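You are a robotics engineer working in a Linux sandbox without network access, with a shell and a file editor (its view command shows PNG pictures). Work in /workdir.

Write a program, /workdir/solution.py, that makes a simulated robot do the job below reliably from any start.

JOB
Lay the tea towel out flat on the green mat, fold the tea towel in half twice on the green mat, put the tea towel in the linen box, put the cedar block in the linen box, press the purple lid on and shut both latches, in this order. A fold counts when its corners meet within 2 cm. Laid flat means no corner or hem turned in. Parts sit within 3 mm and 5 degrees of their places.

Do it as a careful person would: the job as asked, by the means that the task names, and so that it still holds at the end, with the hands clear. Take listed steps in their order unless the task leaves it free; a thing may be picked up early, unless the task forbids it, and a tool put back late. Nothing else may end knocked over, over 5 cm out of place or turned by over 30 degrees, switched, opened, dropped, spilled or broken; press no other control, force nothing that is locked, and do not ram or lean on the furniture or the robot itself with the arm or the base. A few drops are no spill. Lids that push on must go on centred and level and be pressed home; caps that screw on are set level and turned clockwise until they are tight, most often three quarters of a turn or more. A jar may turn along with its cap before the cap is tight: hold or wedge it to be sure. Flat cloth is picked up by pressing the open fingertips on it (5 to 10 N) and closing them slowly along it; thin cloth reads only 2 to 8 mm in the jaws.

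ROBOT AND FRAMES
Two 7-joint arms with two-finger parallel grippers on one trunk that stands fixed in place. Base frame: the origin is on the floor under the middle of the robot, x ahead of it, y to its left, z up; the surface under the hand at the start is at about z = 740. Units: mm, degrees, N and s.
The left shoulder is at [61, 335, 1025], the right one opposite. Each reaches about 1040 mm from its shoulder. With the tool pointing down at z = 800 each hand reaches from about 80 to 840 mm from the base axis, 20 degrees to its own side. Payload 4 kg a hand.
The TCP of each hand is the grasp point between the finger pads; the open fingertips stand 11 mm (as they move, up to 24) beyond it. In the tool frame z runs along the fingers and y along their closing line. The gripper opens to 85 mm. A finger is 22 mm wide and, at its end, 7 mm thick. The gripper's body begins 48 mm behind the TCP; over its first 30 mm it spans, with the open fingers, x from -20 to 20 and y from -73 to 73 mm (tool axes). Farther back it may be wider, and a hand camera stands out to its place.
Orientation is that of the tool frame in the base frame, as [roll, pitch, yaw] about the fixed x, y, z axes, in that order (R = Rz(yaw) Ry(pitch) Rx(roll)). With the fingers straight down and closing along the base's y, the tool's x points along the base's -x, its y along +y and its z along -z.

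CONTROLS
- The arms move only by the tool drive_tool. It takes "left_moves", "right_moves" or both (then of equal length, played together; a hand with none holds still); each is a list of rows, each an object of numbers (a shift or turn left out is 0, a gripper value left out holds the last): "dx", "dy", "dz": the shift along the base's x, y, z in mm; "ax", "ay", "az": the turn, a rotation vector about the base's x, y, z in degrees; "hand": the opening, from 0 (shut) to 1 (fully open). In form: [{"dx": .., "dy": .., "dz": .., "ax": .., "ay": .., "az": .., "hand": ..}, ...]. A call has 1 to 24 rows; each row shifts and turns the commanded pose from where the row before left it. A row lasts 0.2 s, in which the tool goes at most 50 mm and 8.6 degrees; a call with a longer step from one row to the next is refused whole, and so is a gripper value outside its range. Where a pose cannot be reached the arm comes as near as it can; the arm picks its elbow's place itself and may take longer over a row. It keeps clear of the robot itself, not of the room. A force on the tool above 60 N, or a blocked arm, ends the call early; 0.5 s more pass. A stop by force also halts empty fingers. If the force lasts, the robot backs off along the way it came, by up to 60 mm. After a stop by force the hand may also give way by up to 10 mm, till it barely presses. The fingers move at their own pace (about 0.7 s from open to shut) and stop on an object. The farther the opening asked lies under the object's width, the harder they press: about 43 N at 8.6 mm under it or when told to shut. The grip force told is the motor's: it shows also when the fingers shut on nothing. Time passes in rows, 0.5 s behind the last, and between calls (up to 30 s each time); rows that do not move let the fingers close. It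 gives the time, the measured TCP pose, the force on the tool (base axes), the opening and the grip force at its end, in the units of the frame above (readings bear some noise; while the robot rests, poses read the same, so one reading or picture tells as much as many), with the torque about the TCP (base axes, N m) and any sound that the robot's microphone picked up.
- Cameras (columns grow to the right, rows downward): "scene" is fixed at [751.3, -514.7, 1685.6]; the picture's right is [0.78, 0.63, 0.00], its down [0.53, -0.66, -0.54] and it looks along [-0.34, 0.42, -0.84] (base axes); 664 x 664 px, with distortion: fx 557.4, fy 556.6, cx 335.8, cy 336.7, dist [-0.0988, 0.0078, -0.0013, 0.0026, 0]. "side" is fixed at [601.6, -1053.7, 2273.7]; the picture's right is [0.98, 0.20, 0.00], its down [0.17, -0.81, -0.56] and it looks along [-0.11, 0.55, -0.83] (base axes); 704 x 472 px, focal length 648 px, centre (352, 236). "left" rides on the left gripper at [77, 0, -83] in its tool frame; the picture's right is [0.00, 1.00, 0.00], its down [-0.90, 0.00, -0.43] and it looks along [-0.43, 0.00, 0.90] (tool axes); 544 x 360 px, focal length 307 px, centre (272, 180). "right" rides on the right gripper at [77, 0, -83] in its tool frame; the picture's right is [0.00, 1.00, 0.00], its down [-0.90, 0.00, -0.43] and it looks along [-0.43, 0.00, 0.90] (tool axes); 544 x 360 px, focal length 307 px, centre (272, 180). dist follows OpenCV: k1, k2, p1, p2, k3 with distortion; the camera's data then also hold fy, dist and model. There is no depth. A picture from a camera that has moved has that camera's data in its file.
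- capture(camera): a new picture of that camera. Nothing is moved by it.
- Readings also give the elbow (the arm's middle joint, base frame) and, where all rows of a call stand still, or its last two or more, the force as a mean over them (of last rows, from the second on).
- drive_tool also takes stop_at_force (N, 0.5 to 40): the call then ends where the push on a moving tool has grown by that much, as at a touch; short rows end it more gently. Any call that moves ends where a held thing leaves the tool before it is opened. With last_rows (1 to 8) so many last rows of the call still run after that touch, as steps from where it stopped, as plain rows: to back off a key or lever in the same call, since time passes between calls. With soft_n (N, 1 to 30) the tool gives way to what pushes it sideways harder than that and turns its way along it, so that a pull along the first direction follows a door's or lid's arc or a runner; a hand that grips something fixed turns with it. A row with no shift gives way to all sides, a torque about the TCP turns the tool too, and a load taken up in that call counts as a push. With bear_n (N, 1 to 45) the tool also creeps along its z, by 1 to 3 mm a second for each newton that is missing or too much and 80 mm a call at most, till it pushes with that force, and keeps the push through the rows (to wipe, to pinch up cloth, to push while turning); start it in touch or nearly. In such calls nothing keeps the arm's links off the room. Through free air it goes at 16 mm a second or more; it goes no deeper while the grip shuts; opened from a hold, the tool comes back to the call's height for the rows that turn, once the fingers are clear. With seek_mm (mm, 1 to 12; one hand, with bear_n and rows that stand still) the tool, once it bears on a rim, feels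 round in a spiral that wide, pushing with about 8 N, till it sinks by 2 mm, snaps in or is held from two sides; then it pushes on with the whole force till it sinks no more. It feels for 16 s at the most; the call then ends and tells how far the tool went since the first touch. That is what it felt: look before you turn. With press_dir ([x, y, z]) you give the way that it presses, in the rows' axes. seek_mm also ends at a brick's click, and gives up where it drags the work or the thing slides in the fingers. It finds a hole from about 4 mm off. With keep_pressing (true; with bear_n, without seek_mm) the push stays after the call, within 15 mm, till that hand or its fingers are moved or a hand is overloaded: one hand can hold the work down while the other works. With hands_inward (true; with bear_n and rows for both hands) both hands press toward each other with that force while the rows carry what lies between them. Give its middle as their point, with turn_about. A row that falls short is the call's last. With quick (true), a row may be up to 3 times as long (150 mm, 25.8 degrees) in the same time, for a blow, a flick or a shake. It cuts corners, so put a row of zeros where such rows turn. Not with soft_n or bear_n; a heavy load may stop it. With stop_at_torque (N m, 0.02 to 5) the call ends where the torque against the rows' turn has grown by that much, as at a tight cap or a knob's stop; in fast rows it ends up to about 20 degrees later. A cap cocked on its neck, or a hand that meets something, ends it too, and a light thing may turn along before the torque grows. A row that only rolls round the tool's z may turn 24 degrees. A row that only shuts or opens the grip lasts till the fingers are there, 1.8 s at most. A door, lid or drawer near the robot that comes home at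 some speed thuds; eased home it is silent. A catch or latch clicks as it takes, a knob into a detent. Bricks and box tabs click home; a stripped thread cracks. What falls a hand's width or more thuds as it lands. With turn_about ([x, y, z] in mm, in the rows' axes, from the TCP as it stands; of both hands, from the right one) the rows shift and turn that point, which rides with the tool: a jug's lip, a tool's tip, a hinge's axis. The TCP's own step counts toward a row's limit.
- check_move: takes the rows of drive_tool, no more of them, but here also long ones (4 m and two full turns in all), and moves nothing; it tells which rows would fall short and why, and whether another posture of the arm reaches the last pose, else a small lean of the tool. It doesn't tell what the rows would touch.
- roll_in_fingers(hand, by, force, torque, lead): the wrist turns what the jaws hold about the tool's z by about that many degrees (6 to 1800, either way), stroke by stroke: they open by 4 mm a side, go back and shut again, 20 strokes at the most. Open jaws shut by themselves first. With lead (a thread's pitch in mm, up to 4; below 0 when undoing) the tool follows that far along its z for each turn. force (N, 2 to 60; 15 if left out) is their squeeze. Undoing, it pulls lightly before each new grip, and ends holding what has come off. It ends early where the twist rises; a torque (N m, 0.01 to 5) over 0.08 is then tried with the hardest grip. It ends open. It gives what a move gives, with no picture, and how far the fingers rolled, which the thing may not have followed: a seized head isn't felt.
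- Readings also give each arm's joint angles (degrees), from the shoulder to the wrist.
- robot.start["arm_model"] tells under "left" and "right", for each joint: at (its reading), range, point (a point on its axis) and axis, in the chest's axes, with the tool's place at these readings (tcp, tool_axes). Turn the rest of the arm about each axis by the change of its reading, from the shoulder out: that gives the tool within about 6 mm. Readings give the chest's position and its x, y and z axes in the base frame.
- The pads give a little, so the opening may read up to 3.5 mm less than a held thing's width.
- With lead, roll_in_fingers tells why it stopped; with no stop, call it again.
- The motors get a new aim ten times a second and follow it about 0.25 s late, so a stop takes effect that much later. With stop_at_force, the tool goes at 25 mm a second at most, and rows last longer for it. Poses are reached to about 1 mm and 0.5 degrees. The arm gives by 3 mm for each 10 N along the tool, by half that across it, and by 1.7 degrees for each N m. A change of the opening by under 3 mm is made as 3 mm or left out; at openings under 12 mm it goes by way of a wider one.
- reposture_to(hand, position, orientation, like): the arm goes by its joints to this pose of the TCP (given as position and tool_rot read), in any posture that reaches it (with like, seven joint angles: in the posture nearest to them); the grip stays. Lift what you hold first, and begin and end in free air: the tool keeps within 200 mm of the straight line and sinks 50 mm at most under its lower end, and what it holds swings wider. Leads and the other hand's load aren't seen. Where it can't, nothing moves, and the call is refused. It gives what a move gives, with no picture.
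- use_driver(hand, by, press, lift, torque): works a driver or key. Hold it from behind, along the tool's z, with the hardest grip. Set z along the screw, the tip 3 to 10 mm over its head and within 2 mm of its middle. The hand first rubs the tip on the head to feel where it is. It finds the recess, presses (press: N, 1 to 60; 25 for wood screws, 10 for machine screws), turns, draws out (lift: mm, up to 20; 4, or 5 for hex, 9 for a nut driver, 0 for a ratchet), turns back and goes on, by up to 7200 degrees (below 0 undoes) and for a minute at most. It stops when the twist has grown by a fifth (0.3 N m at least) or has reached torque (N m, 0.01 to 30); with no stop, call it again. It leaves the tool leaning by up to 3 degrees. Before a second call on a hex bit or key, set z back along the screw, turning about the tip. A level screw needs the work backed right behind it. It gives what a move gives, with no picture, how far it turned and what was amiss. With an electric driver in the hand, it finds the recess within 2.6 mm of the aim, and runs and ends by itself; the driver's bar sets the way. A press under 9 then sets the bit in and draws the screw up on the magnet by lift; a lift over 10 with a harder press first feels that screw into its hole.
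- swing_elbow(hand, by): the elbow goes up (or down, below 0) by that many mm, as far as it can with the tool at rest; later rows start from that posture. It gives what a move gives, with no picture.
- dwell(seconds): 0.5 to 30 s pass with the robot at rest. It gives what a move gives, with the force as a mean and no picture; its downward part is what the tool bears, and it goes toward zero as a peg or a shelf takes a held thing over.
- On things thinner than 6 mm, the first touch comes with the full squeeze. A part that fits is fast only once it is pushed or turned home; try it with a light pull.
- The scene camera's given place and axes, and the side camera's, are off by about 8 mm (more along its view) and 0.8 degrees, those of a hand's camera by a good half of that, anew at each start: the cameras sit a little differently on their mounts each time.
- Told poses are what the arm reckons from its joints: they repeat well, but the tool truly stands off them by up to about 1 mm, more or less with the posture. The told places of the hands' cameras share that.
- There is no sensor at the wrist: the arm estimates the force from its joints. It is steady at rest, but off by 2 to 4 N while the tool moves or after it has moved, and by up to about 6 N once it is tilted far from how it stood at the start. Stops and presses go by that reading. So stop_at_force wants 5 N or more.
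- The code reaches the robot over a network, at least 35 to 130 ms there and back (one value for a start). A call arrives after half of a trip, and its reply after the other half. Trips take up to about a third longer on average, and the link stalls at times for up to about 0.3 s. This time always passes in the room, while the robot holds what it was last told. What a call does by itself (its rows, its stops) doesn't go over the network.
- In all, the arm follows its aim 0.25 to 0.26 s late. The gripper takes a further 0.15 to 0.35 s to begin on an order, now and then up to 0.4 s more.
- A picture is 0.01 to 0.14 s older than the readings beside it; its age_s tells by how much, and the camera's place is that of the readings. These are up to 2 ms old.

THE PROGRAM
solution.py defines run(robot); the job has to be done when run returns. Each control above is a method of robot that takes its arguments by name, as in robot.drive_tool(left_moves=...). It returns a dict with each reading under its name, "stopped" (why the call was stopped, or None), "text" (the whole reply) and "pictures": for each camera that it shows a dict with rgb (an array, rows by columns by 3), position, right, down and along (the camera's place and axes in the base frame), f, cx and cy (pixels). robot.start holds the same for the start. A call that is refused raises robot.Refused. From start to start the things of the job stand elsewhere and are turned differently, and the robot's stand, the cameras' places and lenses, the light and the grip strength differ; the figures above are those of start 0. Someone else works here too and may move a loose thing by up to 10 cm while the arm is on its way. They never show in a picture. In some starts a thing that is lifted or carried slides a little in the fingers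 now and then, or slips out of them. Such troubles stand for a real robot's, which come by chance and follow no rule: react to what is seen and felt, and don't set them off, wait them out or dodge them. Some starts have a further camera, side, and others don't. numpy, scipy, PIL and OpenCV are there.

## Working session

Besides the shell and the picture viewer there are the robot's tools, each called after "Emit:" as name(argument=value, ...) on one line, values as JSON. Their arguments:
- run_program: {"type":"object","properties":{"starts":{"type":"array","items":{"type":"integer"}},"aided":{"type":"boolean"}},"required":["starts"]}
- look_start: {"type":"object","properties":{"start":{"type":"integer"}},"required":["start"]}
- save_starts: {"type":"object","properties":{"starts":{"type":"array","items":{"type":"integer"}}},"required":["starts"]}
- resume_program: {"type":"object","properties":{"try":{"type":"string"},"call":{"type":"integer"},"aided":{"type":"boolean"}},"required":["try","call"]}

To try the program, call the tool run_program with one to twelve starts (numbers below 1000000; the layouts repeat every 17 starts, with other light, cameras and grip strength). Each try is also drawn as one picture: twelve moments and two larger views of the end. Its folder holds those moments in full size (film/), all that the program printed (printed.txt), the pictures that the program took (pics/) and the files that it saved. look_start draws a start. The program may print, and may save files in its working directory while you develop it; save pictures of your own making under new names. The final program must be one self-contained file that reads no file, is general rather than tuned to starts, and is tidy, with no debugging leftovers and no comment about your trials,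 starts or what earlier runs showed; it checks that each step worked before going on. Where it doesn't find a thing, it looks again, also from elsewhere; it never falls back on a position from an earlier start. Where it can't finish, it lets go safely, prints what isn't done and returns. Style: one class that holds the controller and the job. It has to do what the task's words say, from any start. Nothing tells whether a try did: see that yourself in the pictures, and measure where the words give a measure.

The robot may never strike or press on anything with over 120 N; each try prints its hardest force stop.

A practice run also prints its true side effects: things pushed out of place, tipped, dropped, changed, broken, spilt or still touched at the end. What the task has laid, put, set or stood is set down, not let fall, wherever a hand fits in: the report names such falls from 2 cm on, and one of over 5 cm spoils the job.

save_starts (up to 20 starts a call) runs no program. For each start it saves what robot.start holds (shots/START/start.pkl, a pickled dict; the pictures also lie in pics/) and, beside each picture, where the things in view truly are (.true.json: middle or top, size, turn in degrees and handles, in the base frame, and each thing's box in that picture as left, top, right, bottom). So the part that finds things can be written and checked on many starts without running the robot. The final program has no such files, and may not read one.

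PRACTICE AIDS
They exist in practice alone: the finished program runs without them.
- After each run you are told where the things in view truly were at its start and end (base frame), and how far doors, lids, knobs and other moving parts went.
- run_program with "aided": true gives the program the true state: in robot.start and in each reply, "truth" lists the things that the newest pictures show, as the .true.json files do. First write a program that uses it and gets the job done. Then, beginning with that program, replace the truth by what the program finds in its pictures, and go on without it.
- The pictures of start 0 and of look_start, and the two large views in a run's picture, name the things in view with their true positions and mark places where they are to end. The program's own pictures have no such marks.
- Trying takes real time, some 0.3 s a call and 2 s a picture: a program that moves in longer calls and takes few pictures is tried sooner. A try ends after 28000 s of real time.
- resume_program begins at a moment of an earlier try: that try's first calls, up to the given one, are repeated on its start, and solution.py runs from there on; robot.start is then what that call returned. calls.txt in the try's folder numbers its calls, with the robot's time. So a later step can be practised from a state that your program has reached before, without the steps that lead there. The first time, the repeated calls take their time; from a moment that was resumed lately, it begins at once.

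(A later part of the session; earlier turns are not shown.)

```bash
cd /workdir; wc -l src/*.py; cat src/52_spread.py
```

```text
   96 src/00_head.py
  152 src/10_arms.py
  133 src/20_eyes.py
   79 src/30_mat.py
  116 src/40_towelsee.py
  208 src/50_cloth.py
  271 src/52_spread.py
  117 src/54_fold.py
  136 src/60_things.py
   71 src/70_pack.py
  186 src/75_lid.py
 1565 total
    # ---------------------------------------------------------------- laying the towel out

    def spread_towel(self, towel=None):
        """Works on the towel till it is seen to lie flat on the mat, and returns its frame."""
        turns = pulls = 0
        for attempt in range(self.attempts):
            frame = towel and self.towel_frame(towel)
            if towel is None or towel['area'] < 12000:
                self.fetch_towel(attempt)
            elif frame and frame['flat']:
                self.say('STEP FLAT')
                return frame
            elif frame and frame['share'] > 0.95 and frame['dent'] < 7 and frame['lack'] < 25 and pulls < 1:
                self.pull_edge(frame)
                pulls += 1
            elif frame and turns < 6:
                self.turn_over(frame, self.trail)
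                turns, pulls = turns + 1, 0
            else:
                turns = pulls = 0
                if not self.lay_by_edge(towel):
                    self.unfurl_from(towel['corners'], towel['tips'], attempt)
            towel = self.look_at_mat()
            if self.now['time_s'] > self.limit: break
        raise Unfinished('the tea towel is not laid flat')

    def look_at_mat(self):
        self.go({'left': self.view_pose('left', self.on_mat(-10, 0), 460, 180)}, opening=85)
        return self.see_towel(self.shoot('left'), self.mat[:2], (230, 290))

    def fetch_towel(self, attempt):
        """Finds the heap and starts on it."""
        heap = self.find('tea towel', self.spot_towel, 400, 180)
        corners = self.see_corners(self.last_picture, heap, (190, 210), TABLE_Z + 2)
        if not corners:
            corners = self.see_corners(self.look_at('left', heap + [0, 90], 280, 150), heap, (190, 210), TABLE_Z + 2)
        corners.sort(key=lambda corner: -corner['score'] - corner['place'][1] / 500)
        self.say('heap', heap, [(np.round(c['place']).tolist(), round(float(c['score']), 2)) for c in corners])
        tips = [dict(place=heap + toward(way) * 55, inward=-toward(way)) for way in (180, 135)]
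        self.unfurl_from(corners, tips, attempt)

    def unfurl_from(self, corners, tips, attempt):
        """Takes the towel by the first of the corners, or else of the tips, that a hand can reach, and unfurls it."""
        for end in corners + tips:
            first = 'left' if self.mat_coordinates(end['place'])[1] > -90 else 'right'
            for hand in (first, other(first)):
                along = self.mat[2] - SIDE[hand] * 90
                if 'long' in end:
                    plan = self.plan_corner(hand, end, along)
                    if plan is None:
                        continue
                    self.send({other(hand): self.rest_pose(other(hand))})
                    self.hover({hand: plan[0]})
                    corner = self.corner_again(hand, end, 130)
                    plan = corner and self.plan_corner(hand, corner, along)
                    self.say('corner', end['place'], heading(end['long']), corner and corner['place'], plan and plan[0])
                    if not plan:
                        break
                    twist = np.sign(wrap(heading(corner['short']) - heading(corner['long'])))
                else:
                    plan, twist = self.plan_tip(hand, end, along + 35), 1
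                    if plan is None:
                        continue
                    self.send({other(hand): self.rest_pose(other(hand))})
                self.hover({hand: plan[0]})
                inward = {hand: unit(plan[0][:2] - (corner if 'long' in end else end)['place'])}
                if not (self.pinch_firmly({hand: plan[0]}, inward) and self.unfurl(hand, plan[1], twist)):
                    self.put_down()
                return

    def unfurl(self, hand, yaw, twist):
        """With one corner in the hand, the other hand takes the opposite corner from the end of the towel's train.
        Laid down by that diagonal, the towel shows the corner at the end of the long edge, and is laid flat by that
        edge. `twist` is 1 where the corner's short edge runs to the left of its long one, else -1."""
        side, helper = SIDE[hand], other(hand)
        along, trail = self.mat[2] - side * 90, side * twist
        yaws = {hand: yaw - 35 * twist}
        self.move({hand: self.above(hand, self.pose(hand), 140)}, step=25)
        train = [(60, -side * 60, 420), (20, -side * 150, 500), (20, -side * 115, 470), (20, side * 280, 190)]
        if not (self.holds_cloth(hand) and self.carry(yaws, (0, 0), train)):
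            return False
        self.trace('train')

        towel = self.look_beside(helper, self.on_mat(30, -side * 20))
        if towel is None:
            return False
        cloth = towel['xy'][towel['cloth']]
        end = cloth[np.argmax(cloth @ toward(along))]
        near, far = (cloth[np.linalg.norm(cloth - end, axis=1) < reach].mean(0) for reach in (35, 70))
        inward = unit(far - end)
        plan = self.plan_tip(helper, dict(place=near - inward * 22, inward=inward), along + 180)
        if plan is None:
            return False
        self.hover({helper: plan[0]})
        if not self.pinch_firmly({helper: plan[0]}, {helper: inward}):
            return False
        yaws[helper] = plan[1]
        if not self.carry(yaws, (0, min(self.span(), 380)), [(20, 70 * side, 230), (trail * -150, 20, 290)]):
            return False
        line = (0, self.draw_taut(440) - 6)
        self.peek('diagonal')
        if not self.carry(yaws, line, [(trail * x, 20, z) for x, z in ((-170, 270), (-145, 225), (-40, 145), (70, 65), (135, 25))]):
            return False
        self.release([helper], PINCH_WIDTH)

        expected = self.on_mat(trail * -10, 20 - side * (280 - line[1] / 2))
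        towel = self.look_beside(helper, expected)
        ends = [] if towel is None else [corner for corner in towel['corners'] if corner['long'] @ toward(along) < -0.4] + towel['tips']
        ends = [end for end in ends if 300 < norm(end['place'] - self.pose(hand)[:2]) < 400 and norm(end['place'] - expected[:2]) < 130]
        self.say('ends', expected, [(np.round(e['place']).tolist(), 'long' in e) for e in ends])
        plan = self.plan_end(helper, ends[0], along + 180, trail) if ends else None
        if plan is None:
            return False
        self.hover({helper: plan[0]})
        corner = 'long' in ends[0] and self.corner_again(helper, ends[0])
        plan = corner and self.plan_corner(helper, corner, along + 180) or plan
        inward = {helper: unit(plan[0][:2] - ends[0]['place'])}
        return self.pinch_firmly({helper: plan[0]}, inward) and self.lay_flat({hand: yaw, helper: plan[1]}, trail)

    def look_beside(self, hand, place):
        """Looks at the mat round a place while the other hand goes on holding the towel."""
        self.send({hand: self.view_pose(hand, np.r_[place[:2], MAT_Z], 320, SIDE[hand] * 180)}, opening={hand: 85})
        return self.see_towel(self.shoot(hand), place[:2], (170, 230))

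    def plan_end(self, hand, end, goal, trail):
        """Plans the pinch of a corner or a tip at the end of a long edge, which is to run along the heading `goal`."""
        if 'long' in end:
            return self.plan_corner(hand, end, goal)
        return self.plan_tip(hand, end, goal + 45 * trail * SIDE[hand])

    def lay_by_edge(self, towel):
        """Takes the towel by both ends of a long edge and lays it anew; tells whether it found such an edge."""
        pairs = []
        for left, right in itertools.permutations(towel['corners'] + towel['tips'], 2):
            line = right['place'] - left['place']
            clean = [(end, unit(line) * side) for end, side in ((left, 1), (right, -1)) if 'long' in end]
            if (clean and 310 < norm(line) < 415 and abs(wrap(heading(line) - self.mat[2] + 90)) < 60
                    and all(end['long'] @ way > 0.85 for end, way in clean)):
                inside = sum(end['short'] for end, _ in clean)
                score = len(clean) + min(left['score'], right['score'], 1) / 2 + norm(inside) + norm(line) / 200
                pairs.append((score, dict(left=left, right=right), np.sign(inside @ toward(heading(line) + 90))))
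        for _, ends, trail in sorted(pairs, key=lambda pair: -pair[0]):
            plans = {hand: self.plan_end(hand, end, self.mat[2] - SIDE[hand] * 90, trail) for hand, end in ends.items()}
            if all(plans.values()):
                self.say('edge', [(np.round(e['place']).tolist(), 'long' in e) for e in ends.values()], trail)
                self.hover({hand: plan[0] for hand, plan in plans.items()})
                for hand, end in ends.items():
                    corner = 'long' in end and self.corner_again(hand, end)
                    plans[hand] = corner and self.plan_corner(hand, corner, self.mat[2] - SIDE[hand] * 90) or plans[hand]
                inward = {hand: unit(plans[hand][0][:2] - end['place']) for hand, end in ends.items()}
                if not (self.pinch_firmly({hand: plan[0] for hand, plan in plans.items()}, inward)
                        and self.lay_flat({hand: plan[1] for hand, plan in plans.items()}, trail)):
                    self.put_down()
                return True
        return False

    def lay_flat(self, yaws, trail):
        """Lifts the towel by the long edge that the hands hold and drags it down across the mat, so that it trails
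        toward the far side (trail 1) or the near one (-1). A step back at the end lays the held hem outward; then
        the fingertips open on it and draw the slack out."""
        self.move({hand: self.above(hand, self.pose(hand), 70) for hand in SIDE}, step=25)
        line = self.drag_down(yaws, trail, min(self.span() - 8, 290), 350, 263)
        if not (line and self.carry(yaws, line, [(trail * -57, 0, 6)], step=10)):
            return False
        self.press(SIDE, 5, 4)
        ahead = toward(self.mat[2]) * -trail
        steps = [(4, width) for width in (14, 20, 26, 33, 40, 46)] + [(7.5, 46)] * 6 + [(0, 46)]
        self.drive({hand: [{'dx': float(ahead[0] * on), 'dy': float(ahead[1] * on + side * on / 30), 'hand': width / 85}
                           for on, width in steps] for hand, side in SIDE.items()}, bear_n=5, press_dir=[0, 0, -1])
        self.trace('slid')
        self.lift(SIDE, 70, step=25)
        return True

    def drag_down(self, yaws, trail, slack, taut, drop):
        """Hangs the towel, `drop` long, over one side of the mat, draws it taut and drags it down toward the other side.
        Returns the line between the hands, or None if they have lost it."""
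        self.trail = trail
        if not self.carry(yaws, (0, slack), [(trail * x, 0, drop + 55) for x in (90, 150)]):
            return None
        line = (0, self.draw_taut(taut) - 3)
        course = [(trail * x, 0, z) for x, z in ((195, drop + 37), (172, drop + 3), (171 - drop, 44))]
        return line if self.carry(yaws, line, course) else None

    def turn_over(self, frame, way):
        """Takes a towel that lies about open by its far edge (way 1) or its near one (-1) and lays it down the other
        side up. The hem that the fingers have gathered then unrolls outward."""
        ends = dict(zip(SIDE, (frame['corners'][k] for k in ((1, 2) if way > 0 else (0, 3)))))
        self.say('TURN', way, [(np.round(e['place']).tolist(), round(float(e['score']), 2)) for e in ends.values()])

        def edges():
            return {hand: end['place'] + end['long'] * 12 for hand, end in ends.items()}

        self.hover({hand: self.plan_sweep(hand, edge, ends[hand]['short'], 48, 1, SIDE[hand] * 90)[0][0] for hand, edge in edges().items()})
        ends = {hand: self.corner_again(hand, end, 15) or end for hand, end in ends.items()}
        if self.gather_edge(edges(), {hand: end['short'] for hand, end in ends.items()}, 48, 1):
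            yaws = {hand: side * 90 + self.mat[2] for hand, side in SIDE.items()}
            self.variant += 1
            kind = self.variant % 3
            trail = way if kind == 2 else -way
            self.say('KIND', kind)
            line = self.drag_down(yaws, trail, min(self.span() - 8, 355), 380, 235)
            if line and self.carry(yaws, line, [(trail * -86, 0, 24), (trail * -97, 0, (6, 20, 8)[kind])], step=12):
                outward = toward(self.mat[2]) * -trail
                if kind == 2:
                    self.stroke_hem(outward, 3, 34)
                    return
                ways = {hand: self.plan_sweep(hand, self.fingertips(hand)[:2] + outward * 53, -outward, 60, 1, yaw)[::-1] for hand, yaw in yaws.items()}
                self.move({hand: shifted(way[0][0], dz=(2, 16)[kind]) for hand, way in ways.items()}, step=12)
                self.sweep(ways)
                self.peek('sprung')
                self.lift(SIDE, 70, step=25)
                return
        self.put_down()

    def towel_frame(self, towel):
        """For a towel that lies about open on the mat: its corners (near left, far left, far right, near right),
        with a score of 0 for those that don't lie bare, and how far the outline is drawn in between them."""
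        outline = towel['outline'][~towel['hidden']]
        _, angle, size = self.rectangle(outline)
        axes = turn2(wrap(angle - 90, 180)).T
        if towel['area'] < 0.7 * np.prod(TOWEL_SIZE) or np.abs(size - TOWEL_SIZE).max() > 70:
            return None
        corners = []
        for signs in np.array([[-1, 1], [1, 1], [1, -1], [-1, -1]]):
            short, long = -signs[:, None] * axes
            tip = outline[np.argmin(outline @ (long + short))]
            near = outline[np.linalg.norm(outline - tip, axis=1) < 26]
            corner = dict(place=(near @ short).min() * short + (near @ long).min() * long, long=long, short=short, score=0)
            corners.append(next((bare for bare in towel['corners'] if norm(bare['place'] - tip) < 9 and bare['long'] @ long > 0.7), corner))
        places = np.array([corner['place'] for corner in corners])
        dent = max(cv2.pointPolygonTest(places.astype(np.float32), tuple(map(float, point)), True) for point in outline[::4])
        lack = np.max(np.tile(TOWEL_SIZE[::-1], 2) - np.linalg.norm(places - np.roll(places, -1, 0), axis=1))
        share = towel['area'] / np.prod(TOWEL_SIZE)
        flat = lack < 7 and dent < 5 and share > 0.99 and self.over_mat(places, 2).all()
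        self.say('frame', np.round(places).tolist(), 'dent', dent, 'lack', lack, 'bare', np.array([c['score'] for c in corners]) * 10, 'share', share * 100)
        return dict(corners=corners, places=places, towel=towel, share=share, dent=dent, lack=lack, flat=flat)

    def pull_edge(self, frame):
        """Draws wrinkles out: the shut fingertips press on the long edge that lags more behind its place,
        each where its half of that edge lags most, and slide it there."""
        places, out = self.mat_coordinates(frame['places']), TOWEL_SIZE[1] / 2 + 10
        ends = dict(left=places[:2, 1].min(), right=places[2:, 1].max())
        plans = []
        for way in (1, -1):
            spots = {}
            for hand, side in SIDE.items():
                edge = [(self.mat_coordinates(self.cloth_ends(frame['towel'], self.on_mat(0, ends[hand] - side * inset)[:2], self.mat[2])[int(way > 0)]), bonus)
                        for inset, bonus in ((15, 0), (45, 2), (80, 4), (110, 1))]
                spots[hand] = min(edge, key=lambda spot: way * spot[0][0] - spot[1])[0]
            plans.append((sum(out - way * x for x, _ in spots.values()), way, spots))
        _, way, spots = max(plans, key=lambda plan: plan[0])
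        middle = places[:, 1].mean()
        spare = np.clip(TOWEL_SIZE[0] - np.ptp(places[[1, 2] if way > 0 else [0, 3], 1]), 0, 30)
        poses = {hand: self.holding(hand, self.on_mat(x - way * 9, y, 9), SIDE[hand] * 270) for hand, (x, y) in spots.items()}
        shifts = {hand: turn2(self.mat[2]) @ [way * max(4, out - way * x), np.clip(middle, -10, 10) - middle + SIDE[hand] * spare / 2]
                  for hand, (x, y) in spots.items()}
        self.say('PULL', way, *spots.values(), *shifts.values())
        self.slide(poses, shifts)

    def slide(self, poses, shifts):
        """Presses the shut fingertips on the cloth, and moves them on by the shifts."""
        self.send({hand: self.above(hand, pose, 60) for hand, pose in poses.items()}, opening=0)
        self.move(poses, step=25)
        self.press(poses, 5)
        self.trace('pressed')
        count = math.ceil(max(map(norm, shifts.values())) / 8)
        self.drive({hand: [{'dx': float(dx) / count, 'dy': float(dy) / count}] * count + [{}] for hand, (dx, dy) in shifts.items()},
                   bear_n=5, press_dir=[0, 0, -1])
        self.trace('pulled')
        self.lift(poses, 60, step=30)
```

```bash
cd /workdir; cat src/50_cloth.py src/54_fold.py dev/e54.py
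```

```text
    # ---------------------------------------------------------------- handling cloth

    def plan_pinch(self, hand, xy, closing, swing=0.0, slants=(0, 15, -15, 30, -30)):
        """The pose at which the open fingertips stand round xy and close along the heading `closing`, with room in
        the wrist to turn on by `swing`, or None. It leans only across that line, so that both fingers touch."""
        z = (MAT_Z if self.over_mat(xy) else TABLE_Z) + 2
        plans = []
        for slant, quarter in itertools.product(slants, (90, -90)):
            yaw = closing + slant + quarter
            wound = max(abs(self.winding(hand, xy, yaw) + turn) for turn in (0, swing))
            lean = self.least_lean(hand, np.r_[xy, z + 30], toward(yaw), 24)
            if lean is not None and wound < 160:
                tip = np.r_[xy + unit(lean) * min(6, norm(lean)), z + 0.19 * norm(lean)]
                plans.append((abs(slant) + norm(lean) + 0.05 * wound, self.at_tip(hand, tip, yaw, lean, PINCH_WIDTH)))
        return min(plans, key=lambda plan: plan[0])[1] if plans else None

    def plan_corner(self, hand, corner, goal):
        """The pose that pinches a corner, closing along its long edge, and the yaw with which the hand
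        then has that edge run along the heading `goal`; None if the hand can't do that."""
        swing = wrap(goal - heading(corner['long']))
        pose = self.plan_pinch(hand, corner['place'] + corner['long'] * 27 + corner['short'] * 12, heading(corner['long']), swing)
        return None if pose is None else (pose, pose[3] + swing)

    def plan_tip(self, hand, tip, goal):
        """The same for a bunched tip, taken between the fingers; `goal` is the heading for the way into the cloth."""
        swing = wrap(goal - heading(tip['inward']))
        pose = self.plan_pinch(hand, tip['place'] + tip['inward'] * 24, heading(tip['inward']) + 90, swing)
        return None if pose is None else (pose, pose[3] + swing)

    def hover(self, poses):
        """Takes the hands, opened for a pinch, over their poses."""
        self.send({hand: self.above(hand, pose, 105) for hand, pose in poses.items()}, opening=PINCH_WIDTH)

    def corner_again(self, hand, corner, within=40):
        """The same corner as the hand's camera sees it now, or None."""
        found = self.see_corners(self.shoot(hand), corner['place'], (within + 60,) * 2, MAT_Z + 2 * self.over_mat(corner['place']))
        alike = [new for new in found if norm(new['place'] - corner['place']) < within
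                 and min(new['long'] @ corner['long'], new['short'] @ corner['short']) > 0.7]
        return alike[0] if alike else None

    def press(self, hands, force, rows=7):
        self.drive({hand: [{}] * rows for hand in hands}, bear_n=force, press_dir=[0, 0, -1])

    def shut(self, hands):
        """Waits till the shutting fingers squeeze."""
        for _ in range(5):
            if min(self.now[hand + '_gripper_force'] for hand in hands) < 15:
                self.drive({hand: [{'hand': 0}] for hand in hands})

    def pinch(self, poses):
        """Presses the open fingertips on the cloth, shuts them slowly along it and lifts them a little;
        tells whether all hands hold it."""
        self.move({hand: shifted(pose, dz=6) for hand, pose in poses.items()}, opening=PINCH_WIDTH, step=25)
        self.press(poses, 7)
        widths = [*np.arange(PINCH_WIDTH, 12, -6), 0]
        rows = [{'dx': 0.3 * (-1) ** k, 'dz': finger_length(b) - finger_length(a), 'hand': float(b / 85)}
                for k, (a, b) in enumerate(zip(widths, widths[1:]))]
        self.drive({hand: rows + [{}] * 3 for hand in poses})
        self.shut(poses)
        self.trace('pinched', poses)
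        self.lift(poses, 15, step=8)
        self.trace('lifted', poses)
        return all(map(self.holds_cloth, poses))

    def pinch_firmly(self, poses, inward):
        """Pinches; a hand that comes up empty tries again, farther along its way into the cloth."""
        for depth in (0, 7, 14):
            if self.pinch({hand: shifted(pose, *inward[hand] * depth) for hand, pose in poses.items()}):
                return True
            poses = {hand: pose for hand, pose in poses.items() if not self.holds_cloth(hand)}
            self.lift(poses, 10)
            self.grip(poses, PINCH_WIDTH)
        return False

    def plan_sweep(self, hand, edge, inward, width, rise, facing=90):
        """Poses, each with its opening, in which the inner finger rests on the cloth, `rise` higher than the outer
        one, while that slides over the mat and gathers the edge with all its layers. The yaw is about `facing`."""
        yaw = facing + wrap(heading(inward) + 90 - facing, 180)
        across = self.least_lean(hand, np.r_[edge + inward * 15, MAT_Z + 24], toward(yaw), 24)
        if across is None:
            raise Unfinished("the towel's edge is out of reach")
        way = []
        for opening in (*np.arange(width, 12, -6), 0):
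            tip = np.r_[edge + inward * (width - 4 - max(opening, 6) / 2), MAT_Z + 3 + rise / 2 + 0.19 * norm(across)]
            lean = across + inward * math.degrees(math.asin(rise / (max(opening, 14) + 7)))
            way.append((self.at_tip(hand, tip, yaw, lean, opening), opening))
        return way

    def sweep(self, ways):
        """Moves hands and fingers through such ways."""
        self.drive({hand: [dict(self.row(a, b), hand=float(opening / 85)) for (a, _), (b, opening) in zip(way, way[1:])] + [{}] * 3
                    for hand, way in ways.items()})
        for hand, way in ways.items():
            if abs(self.opening(hand) - way[-1][1]) > 13:
                self.grip([hand], way[-1][1])

    def gather_edge(self, edges, inward, width, rise, slip=0):
        """Sweeps up the edge over which the hands hover, and lifts it. The inner finger first draws the top layer back by
        `slip`, so that the outer one gets at the layer beneath. A hand that sees a layer stay on the mat sets its part
        back and sweeps again. Tells whether all layers came."""
        todo = list(edges)
        for depth in (0, 6, 3):
            ways = {hand: self.plan_sweep(hand, edges[hand] + inward[hand] * depth, inward[hand], width, rise, self.pose(hand)[3])
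                    for hand in todo}
            firsts = {hand: shifted(way[0][0], *inward[hand] * -slip) for hand, way in ways.items()}
            self.move({hand: shifted(first, dz=15) for hand, first in firsts.items()}, step=25, opening=width)
            self.move({hand: shifted(first, dz=-3) for hand, first in firsts.items()}, step=6)
            self.press(ways, 9, 5)
            self.sweep({hand: [(firsts[hand], width)] + way for hand, way in ways.items()})
            self.trace('swept', ways)
            self.move({hand: [shifted(way[-1][0], *inward[hand] * on, z) for on, z in ((10, 28), (32, 58))]
                       for hand, way in ways.items()}, step=14)
            todo = [hand for hand in todo if not self.holds_cloth(hand) or rise > 1 and self.layer_left(hand, edges[hand], inward[hand])]
            if not todo:
                return True
            self.say('LAYER LEFT', todo, [self.opening(hand) for hand in todo])
            self.move({hand: [shifted(ways[hand][-1][0], *inward[hand] * on, z) for on, z in ((10, 28), (0, 3))] for hand in todo}, step=14)
            self.sweep({hand: ways[hand][::-1] for hand in todo})
        return False

    def layer_left(self, hand, edge, inward):
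        """Whether cloth still lies where the lifted edge was."""
        xy = edge + self.grid((28, 0), (20, 10)) @ turn2(heading(inward)).T
        tone, seen = self.sample(self.shoot(hand), xy, MAT_Z + 5)
        self.say('covered', hand, 100 * np.mean(seen & ~self.shows('mat', tone)), 100 * seen.mean())
        return np.mean(seen & ~self.shows('mat', tone)) > 0.3

    def stroke_hem(self, outward, height, behind):
        """Lets go of an edge that has been turned over in the sweep, so that it springs open, and strokes it flat."""
        tips = {hand: self.fingertips(hand)[:2] for hand in SIDE}
        self.grip(SIDE, 72)
        self.lift(SIDE, 45, step=20)
        self.peek('sprung')
        ways = {hand: [self.holding(hand, np.r_[tip + outward * on, MAT_Z + height + z], self.pose(hand)[3])
                       for on, z in ((-behind, 40), (-behind, 1), (20, 1), (48, 0))] for hand, tip in tips.items()}
        self.move({hand: way[0] for hand, way in ways.items()}, opening=0, settle=3)
        self.move({hand: way[1:] for hand, way in ways.items()}, step=9)
        self.move({hand: self.above(hand, self.pose(hand), 110) for hand in SIDE}, step=30)

    def fingertips(self, hand):
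        return self.backed(self.pose(hand), -finger_length(self.opening(hand)))[:3]

    def holds_cloth(self, hand):
        return 0.6 < self.opening(hand) < 24 and self.now[hand + '_gripper_force'] > 2

    def span(self):
        return norm(self.pose('left')[:2] - self.pose('right')[:2])

    def draw_taut(self, longest):
        """Moves the hands apart till the cloth between them pulls, and returns their span."""
        way = unit(self.pose('left')[:2] - self.pose('right')[:2]) * max(1.0, longest - self.span()) / 2
        self.move({hand: shifted(self.pose(hand), *(side * way)) for hand, side in SIDE.items()}, step=4, stop_at_force=4)
        self.trace('taut')
        return self.span()

    def holding(self, hand, tip, yaw, lean=None):
        """The pose that has the shut fingertips at `tip`, with the wrist wound to that yaw. It leans as little as the
        arm's reach allows, or else by `lean` at least."""
        place = np.add(tip, [0, 0, finger_length(0)])
        if lean is None:
            lean = self.least_lean(hand, place)
        elif not self.reaches(hand, place, lean):
            lean = self.least_lean(hand, place, unit(lean))
        if lean is None:
            raise Unfinished('a place is out of reach')
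        return np.r_[tip - finger_length(0) * tool_axes(yaw, lean)[:, 2], yaw, lean]

    def stations(self, yaws, line, course, origin=None, leans=None):
        """The poses of hands that carry cloth along a course. A station is x, y, z from the origin (an x, y and
        heading; the mat's by default); the left fingertips stand off it by half of `line`, the right ones by as much
        the other way."""
        origin = self.mat if origin is None else origin
        return {hand: [self.holding(hand, np.r_[origin[:2] + turn2(origin[2]) @ ([x, y] + SIDE[hand] * np.asarray(line) / 2), MAT_Z + z],
                                    yaw, leans and leans[hand]) for x, y, z in course] for hand, yaw in yaws.items()}

    def follow(self, ways, step):
        """Carries cloth through poses; hands that fall short go on from where they are. Tells whether they came
        to the end with the cloth."""
        for _ in range(4):
            arrived = self.move(ways, step=step)
            if arrived or not all(map(self.holds_cloth, ways)):
                break
            hand, way = next(iter(ways.items()))
            place = self.pose(hand)[:3]
            detours = [norm(place - a[:3]) + norm(place - b[:3]) - norm(a[:3] - b[:3]) for a, b in zip(way, way[1:])]
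            ahead = int(np.argmin(detours)) + 1 if detours and min(detours) < 15 else 0
            ways = {hand: way[ahead:] for hand, way in ways.items()}
        return arrived and all(map(self.holds_cloth, ways))

    def carry(self, yaws, line, course, step=35, origin=None):
        return self.follow(self.stations(yaws, line, course, origin), step)

    def release(self, hands, width=24):
        self.grip(hands, width)
        self.move({hand: self.above(hand, self.pose(hand), 90) for hand in hands}, step=25)

    def put_down(self):
        """Sets down on the mat whatever cloth the hands hold, and takes them away."""
        hands = [hand for hand in SIDE if self.holds_cloth(hand)]
        self.say('put down', hands)
        if len(hands) == 1 and self.pose(hands[0])[2] > MAT_Z + 70:
            hand, side = hands[0], SIDE[hands[0]]
            self.send({other(hand): self.rest_pose(other(hand))})
            self.carry({hand: self.pose(hand)[3]}, (0, 0), [(0, -side * 60, self.pose(hand)[2] - MAT_Z - 24), (0, side * 150, 25)])
        elif hands:
            self.travel({hand: shifted(self.pose(hand), dz=min(0.0, MAT_Z + 50 - self.pose(hand)[2])) for hand in hands})
        self.release(hands or list(SIDE), PINCH_WIDTH)

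    # ---------------------------------------------------------------- folding the towel

    def look_close(self, hand):
        """The towel as a hovering hand sees it."""
        return self.see_towel(self.shoot(hand), self.mat[:2], (200, 250))

    def upright(self, hand, xy, z, yaw):
        """The pose that has the fingertips, opened for a pinch, round xy and z over the mat."""
        return self.at_tip(hand, np.r_[xy, MAT_Z + z], yaw, (0, 0), PINCH_WIDTH)

    def leave_crease(self, way):
        """Lets go of a crease that lies on the mat, so that it stays at the towel's edge."""
        self.grip(SIDE, 22)
        self.move({hand: [shifted(self.pose(hand), *way * 6, 10), shifted(self.pose(hand), *way * 15, 70)] for hand in SIDE}, step=15)

    def fold_ends(self, frame):
        """The first fold: the hands lift the towel by the middles of its long edges, and drape it down again
        with its ends together. Tells whether they held it to the end."""
        edges = dict(left=frame['places'][[1, 2]].mean(0), right=frame['places'][[0, 3]].mean(0))
        angle = heading(edges['left'] - edges['right'])

        def grips():
            return {hand: self.upright(hand, edge - SIDE[hand] * 13 * toward(angle), 2, angle + 180) for hand, edge in edges.items()}

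        for hand, pose in grips().items():
            self.hover({hand: pose})
        for hand, side in SIDE.items():
            towel = self.look_close(hand)
            if towel is None:
                return False
            edge = self.cloth_ends(towel, *self.middle_line(towel, edges[hand], angle))[int(side > 0)]
            self.say('edge middle', hand, edges[hand], edge)
            if norm(edge - edges[hand]) > 12:
                return False
            edges[hand] = edge
        angle = heading(edges['left'] - edges['right'])
        yaws = {hand: side * 180 + self.mat[2] for hand, side in SIDE.items()}
        if not (self.pinch(grips()) and self.carry(yaws, (self.span(), 0), [(0, 20, 60), (0, 50, 190), (0, 195, 210)], step=30)):
            return False
        line = (self.draw_taut(275) - 4, 0)
        self.peek('drape1')
        if not self.carry(yaws, line, [(0, 160, 185), (0, 95, 158), (0, 20, 112), (0, -65, 45), (0, -100, 8)], step=25):
            return False
        self.leave_crease(toward(self.mat[2] - 90))
        self.send({'right': self.rest_pose('right')})
        return True

    def take_side(self, towel, way, width, rise, inset):
        """Takes the folded towel by its far side (way 1) or its near one (-1): the left hand at the open end, the right
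        one `inset` from the first crease. Returns the place on that side midway between the hands, with the towel's
        heading; None if they don't hold it."""
        middle, angle, _ = self.rectangle(towel['outline'])
        angle = self.mat[2] + wrap(angle - self.mat[2], 90)
        out, along = toward(angle) * way, toward(angle + 90)
        reach, length = (np.max((towel['outline'] - middle) @ axis) - 2 for axis in (out, along))
        insets = dict(left=12, right=inset)
        edges = {hand: middle + out * reach + side * along * (length - insets[hand]) for hand, side in SIDE.items()}
        self.hover({hand: self.plan_sweep(hand, edge, -out, width, rise)[0][0] for hand, edge in edges.items()})
        for hand, side in SIDE.items():
            close = self.look_close(hand)
            if close is None:
                return None
            end = self.cloth_ends(close, edges[hand] - out * 25, heading(side * along))[1]
            edge = self.cloth_ends(close, end - side * along * insets[hand], heading(out))[1]
            self.say('side', hand, edges[hand], edge)
            if norm(edge - edges[hand]) > 14:
                return None
            edges[hand] = edge
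        if not self.gather_edge(edges, dict.fromkeys(SIDE, -out), width, rise, self.slip):
            return None
        return np.r_[np.mean(list(edges.values()), 0), angle]

    def fold_sides(self, towel):
        """The second fold: the hands turn the far side over on to the near one. Tells whether they held it to the end."""
        origin = self.take_side(towel, 1, 48, 2, 35)
        if origin is None:
            return False
        origin[:2] -= toward(origin[2]) * (self.rectangle(towel['outline'])[2][0] / 2 - 2)
        yaws, line = {hand: self.pose(hand)[3] for hand in SIDE}, (0, self.span())
        course = [(35, 0, 76), (0, 0, 80), (-55, 0, 60), (-85, 0, 28), (-95, 0, 12)]
        if not self.carry(yaws, line, course, step=14, origin=origin):
            return False
        self.stroke_hem(-toward(origin[2]), 7, 8)
        return True

    def pack_towel(self, towel, box):
        """Takes the folded towel by its first crease, from which all layers hang, and draws it down on to the box's
        floor, so that the loose edges trail. Tells whether the hand held it to the end."""
        hand, width, length = 'right', 48, 176
        middle, angle, size = self.rectangle(towel['outline'])
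        angle = self.mat[2] + 90 + wrap(angle - self.mat[2] - 90, 90)
        inward, edge = toward(angle), middle - toward(angle) * (size[0] / 2 - 2)
        self.send({'left': self.rest_pose('left')})
        self.hover({hand: self.plan_sweep(hand, edge, inward, width, 3.5, 180)[0][0]})
        close = self.look_close(hand)
        if close is None:
            return False
        edge = self.cloth_ends(close, edge, angle)[0]
        if not self.gather_edge({hand: edge}, {hand: inward}, width, 3.5):
            return False
        yaw = self.pose(hand)[3]
        if not self.carry({hand: yaw}, (0, 0), [(110, 0, 110), (150, 0, 160), (170, 0, length + 100)], 25, np.r_[edge, angle]):
            return False
        self.peek('up'); self.trace('up', [hand])
        yaws = {hand: yaw + box[2] + 180 - angle}
        if not self.carry(yaws, (0, 0), [(-100, 0, length + 100)], 30, box):
            return False
        self.peek('over')
        if not self.carry(yaws, (0, 0), [(-104, 0, length + 14), (-70, 0, length - 8)], 18, box):
            return False
        self.peek('touch')
        if not self.carry(yaws, (0, 0), [(-20, 0, length - 48), (60, 0, 48), (84, 0, 14)], 18, box):
            return False
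        self.trace('in', [hand]); self.peek('in')
        self.grip([hand], 30)
        self.lift([hand], 110, step=20)
        return True
def spread_of(s):
    c = np.array(s.truth['tea towel']['own_corners'])[:, :2]; d = np.linalg.norm(c[:, None] - c, axis=2)
    return np.r_[d[0, 1], d[3, 2], d[0, 3], d[1, 2], d.max()]
def run(robot):
    s = Dev(robot); s.attempts = 24; s.limit = 400; s.variant = int(robot.start['left_position'][0] * 10)
    s.slip = 7 * (s.variant // 3 % 2); s.say('STEP slip', s.slip)
    try:
        s.find_mat(); s.calibrate(); t = None
        while True:
            f = s.spread_towel(t)
            ok = s.fold_ends(f); s.say('STEP F1', ok)
            if not ok: s.put_down()
            t = s.look_at_mat(); s.say('RES1', spread_of(s), *s.rectangle(t['outline']), t['area'])
            if not ok or spread_of(s)[:2].max() > 30: continue
            ok = s.fold_sides(t); s.say('STEP F2', ok)
            if not ok: s.put_down()
            box = s.find_box()
            t = s.look_at_mat(); s.say('RES2', spread_of(s), *s.rectangle(t['outline']), t['area'])
            if ok and spread_of(s)[4] < 45: break
            if s.now['time_s'] > 330: return
        ok = s.pack_towel(t, box); s.say('STEP IN', ok)
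        if not ok: s.put_down()
        s.look_at('right', box, 330, -90); s.say('RES3', spread_of(s))
    except Exception:
        import traceback; s.say(traceback.format_exc()[-600:])
```

```bash
cd /workdir; cat dev/t_f.py dev/t_turn.py
```

```text
import sys,re; sys.path.insert(0,'/workdir/dev')
from off import *
# t_f.py RUN starts tags size : captures after STEP FLAT; hand pictures raw, look_at from above (cropped round the towel)
run=sys.argv[1]; starts=[int(v) for v in sys.argv[2].split(',')]; tags=sys.argv[3].split(','); size=int(sys.argv[4]); n=int(sys.argv[5]); ims=[]
after=sys.argv[6] if len(sys.argv)>6 else 'STEP FLAT'
for s in starts:
    r=glob.glob(f'runs/{run}_start{s}')[0]; j=job(s); txt=open(r+'/log.txt').read()
    if after not in txt: continue
    row=[]
    for m in re.finditer(r'cap (\d+) (\w+) (\w+)',txt[txt.index(after):]):
        i=int(m.group(1))
        if m.group(3) not in tags: continue
        c=pickle.load(open(f'{r}/c{i:03d}.pkl','rb')); p=dev(j,c); T=tr(c,'tea towel'); H=size*3//4
        if c['tag'].startswith('look_at') and T:
            mid=np.array(T['centre'][:2]); half=max(110,np.abs(np.array(T['own_corners'])[:,:2]-mid).max(0)@[0,.75]+15,np.abs(np.array(T['own_corners'])[:,0]-mid[0]).max()+15)
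            xy=j.grid(mid,(half,half*4/3),half*2/H); im=draw(j,p,None,747,None,xy).copy()
            for k,q in enumerate(T['own_corners']):
                u=((np.array(q[:2])-xy[0,0])/(half*2/H))[::-1].astype(int); cv2.circle(im,tuple(map(int,u)),2,(255,0,0),-1); cv2.putText(im,str(k),(int(u[0])+3,int(u[1])),0,.35,(255,255,0),1)
        elif c['cam'] in ('scene','side'):
            u,v=project(c,[np.add(T['centre'],[0,0,20]) if T else [j.mat[0],j.mat[1],830]])[0].astype(int); a=np.pad(c['rgb'],((200,200),(200,200),(0,0))); im=a[v+200-81:v+200+81,u+200-108:u+200+108]
        else: im=c['rgb'][:,32:512]
        im=cv2.resize(im,(size,H),interpolation=cv2.INTER_AREA if im.shape[1]>size else cv2.INTER_CUBIC)
        im=np.clip(im*(190/np.percentile(im,92)),0,255).astype(np.uint8); cv2.putText(im,f"{s}:{i} {c['tag']}",(3,14),0,.45,(255,255,0),1); row.append(im)
    if row: ims+=row+[row[0]*0]*(-len(row)%n)
save('v/a.png',sheet(ims,n))
import re,glob,numpy as np,json,sys
for r in sorted(glob.glob(f'runs/{sys.argv[1]}*')):
    txt=open(r+'/log.txt').read()
    for part in txt.split('] TURN ')[1:]:
        way=int(float(part.split()[0])); part=part.split('] frame')[0]+'] frame'+(part.split('] frame')+[''])[1].split('\n')[0]
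        caps=re.findall(r'cap (\d+) \w+ (\w+) (\[\[\S+) ',part); w=re.findall(r'swept.*',part)
        d={}
        for i,t,c in caps: d.setdefault(t,(int(i),np.array(json.loads(c))))
        if 'sprung' not in d or 'look_at_mat' not in d or 'lack' not in part: continue
        c0=d['corner_again'][1]; idx=np.argsort(-way*c0[:,0])[:2]; idx=idx[np.argsort(-c0[idx,1])]
        tail=[k for k in range(4) if k not in idx]
        P=[json.loads(x) for x in re.findall(r'[LR] (\[.*?\]) z',w[0])]; W=re.findall(r'w=(\S+)',w[0])
        kind=re.search(r'KIND (\d)',part).group(1); sp=d['sprung'][1]; e=d['look_at_mat'][1]
        print(r[-2:],d['sprung'][0],way,'w',W,'K',kind,
          'sprung',[(int(abs(q[0]-sp[tail,0].mean())),int(q[2]-744)) for q in sp[idx]],'end',[(int(abs(q[0]-e[tail,0].mean())),int(q[2]-744)) for q in e[idx]],re.search(r'lack (\S+)',part).group(1))
```

```bash
cd /workdir; grep -h -A30 "STEP F2" runs/055_start60/log.txt | cut -c1-230 | head -40; python3 dev/t_f.py 055 60,61,63,64 look_at_mat,up,over,touch,in,look_at 250 6 "STEP F2"
```

```text
[382s 1225r] STEP F2 True
[388s 1235r] cap 42 right look_at [[253,63,751],[254,62,744],[255,56,756],[255,56,754]] 0.3 759.0
[394s 1241r] cap 43 left look_at_mat [[253,63,751],[254,62,744],[255,56,756],[255,56,754]] 0.3 759.0
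[394s 1241r] RES2 [1.4, 0.0, 7.3, 6.1, 7.3] [322.4, -37.9] -90.0 [205.0, 144.0] 28911.0
[403s 1250r] cap 44 right look_close [[253,63,751],[254,62,744],[255,56,756],[255,56,754]] 0.3 759.0
[412s 1272r] swept R [323,-101,770,-180,0,10] z=769.9 F=[-2.0,-6.1,12.4] w=3.6 g=38 j=[19,35,-19,130,19,10,-53] 
[414s 1280r] cap 45 right layer_left [[253,63,751],[254,62,744],[255,55,757],[255,57,755]] 0.2 837.0
[414s 1280r] covered right 1.3 100.0
[417s 1291r] cap 46 scene up [[249,41,854],[280,-5,836],[250,77,880],[256,48,861]] 0.1 1052.0
[417s 1291r] up R [322,34,1043,-180,0,0] z=1043.0 F=[-0.5,-2.1,1.3] w=2.9 g=39 j=[35,21,-27,82,9,77,-63] 
[421s 1304r] cap 47 scene over [[336,-447,855],[371,-396,833],[285,-437,879],[311,-431,858]] 0.1 1051.0
[424s 1316r] cap 48 scene touch [[369,-440,746],[361,-381,744],[318,-441,773],[343,-429,749]] 0.1 945.0
[427s 1330r] in R [509,-368,782,-90,0,0] z=781.9 F=[-1.9,-0.3,2.6] w=2.9 g=39 j=[6,40,17,105,-19,37,112] 
[427s 1332r] cap 49 scene in [[373,-441,751],[365,-384,744],[368,-449,756],[354,-431,751]] 0.2 792.0
[430s 1344r] STEP IN True
[432s 1347r] cap 50 right look_at [[376,-441,750],[368,-383,744],[368,-448,758],[356,-430,749]] 0.2 786.0
[432s 1347r] RES3 [58.5, 21.6, 22.8, 65.0, 65.0]/workdir/dev/t_f.py:23: RuntimeWarning: divide by zero encountered in scalar divide
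  im=np.clip(im*(190/np.percentile(im,92)),0,255).astype(np.uint8); cv2.putText(im,f"{s}:{i} {c['tag']}",(3,14),0,.45,(255,255,0),1); row.append(im)
/workdir/dev/t_f.py:23: RuntimeWarning: invalid value encountered in multiply
  im=np.clip(im*(190/np.percentile(im,92)),0,255).astype(np.uint8); cv2.putText(im,f"{s}:{i} {c['tag']}",(3,14),0,.45,(255,255,0),1); row.append(im)
/workdir/dev/t_f.py:23: RuntimeWarning: invalid value encountered in cast
  im=np.clip(im*(190/np.percentile(im,92)),0,255).astype(np.uint8); cv2.putText(im,f"{s}:{i} {c['tag']}",(3,14),0,.45,(255,255,0),1); row.append(im)
```

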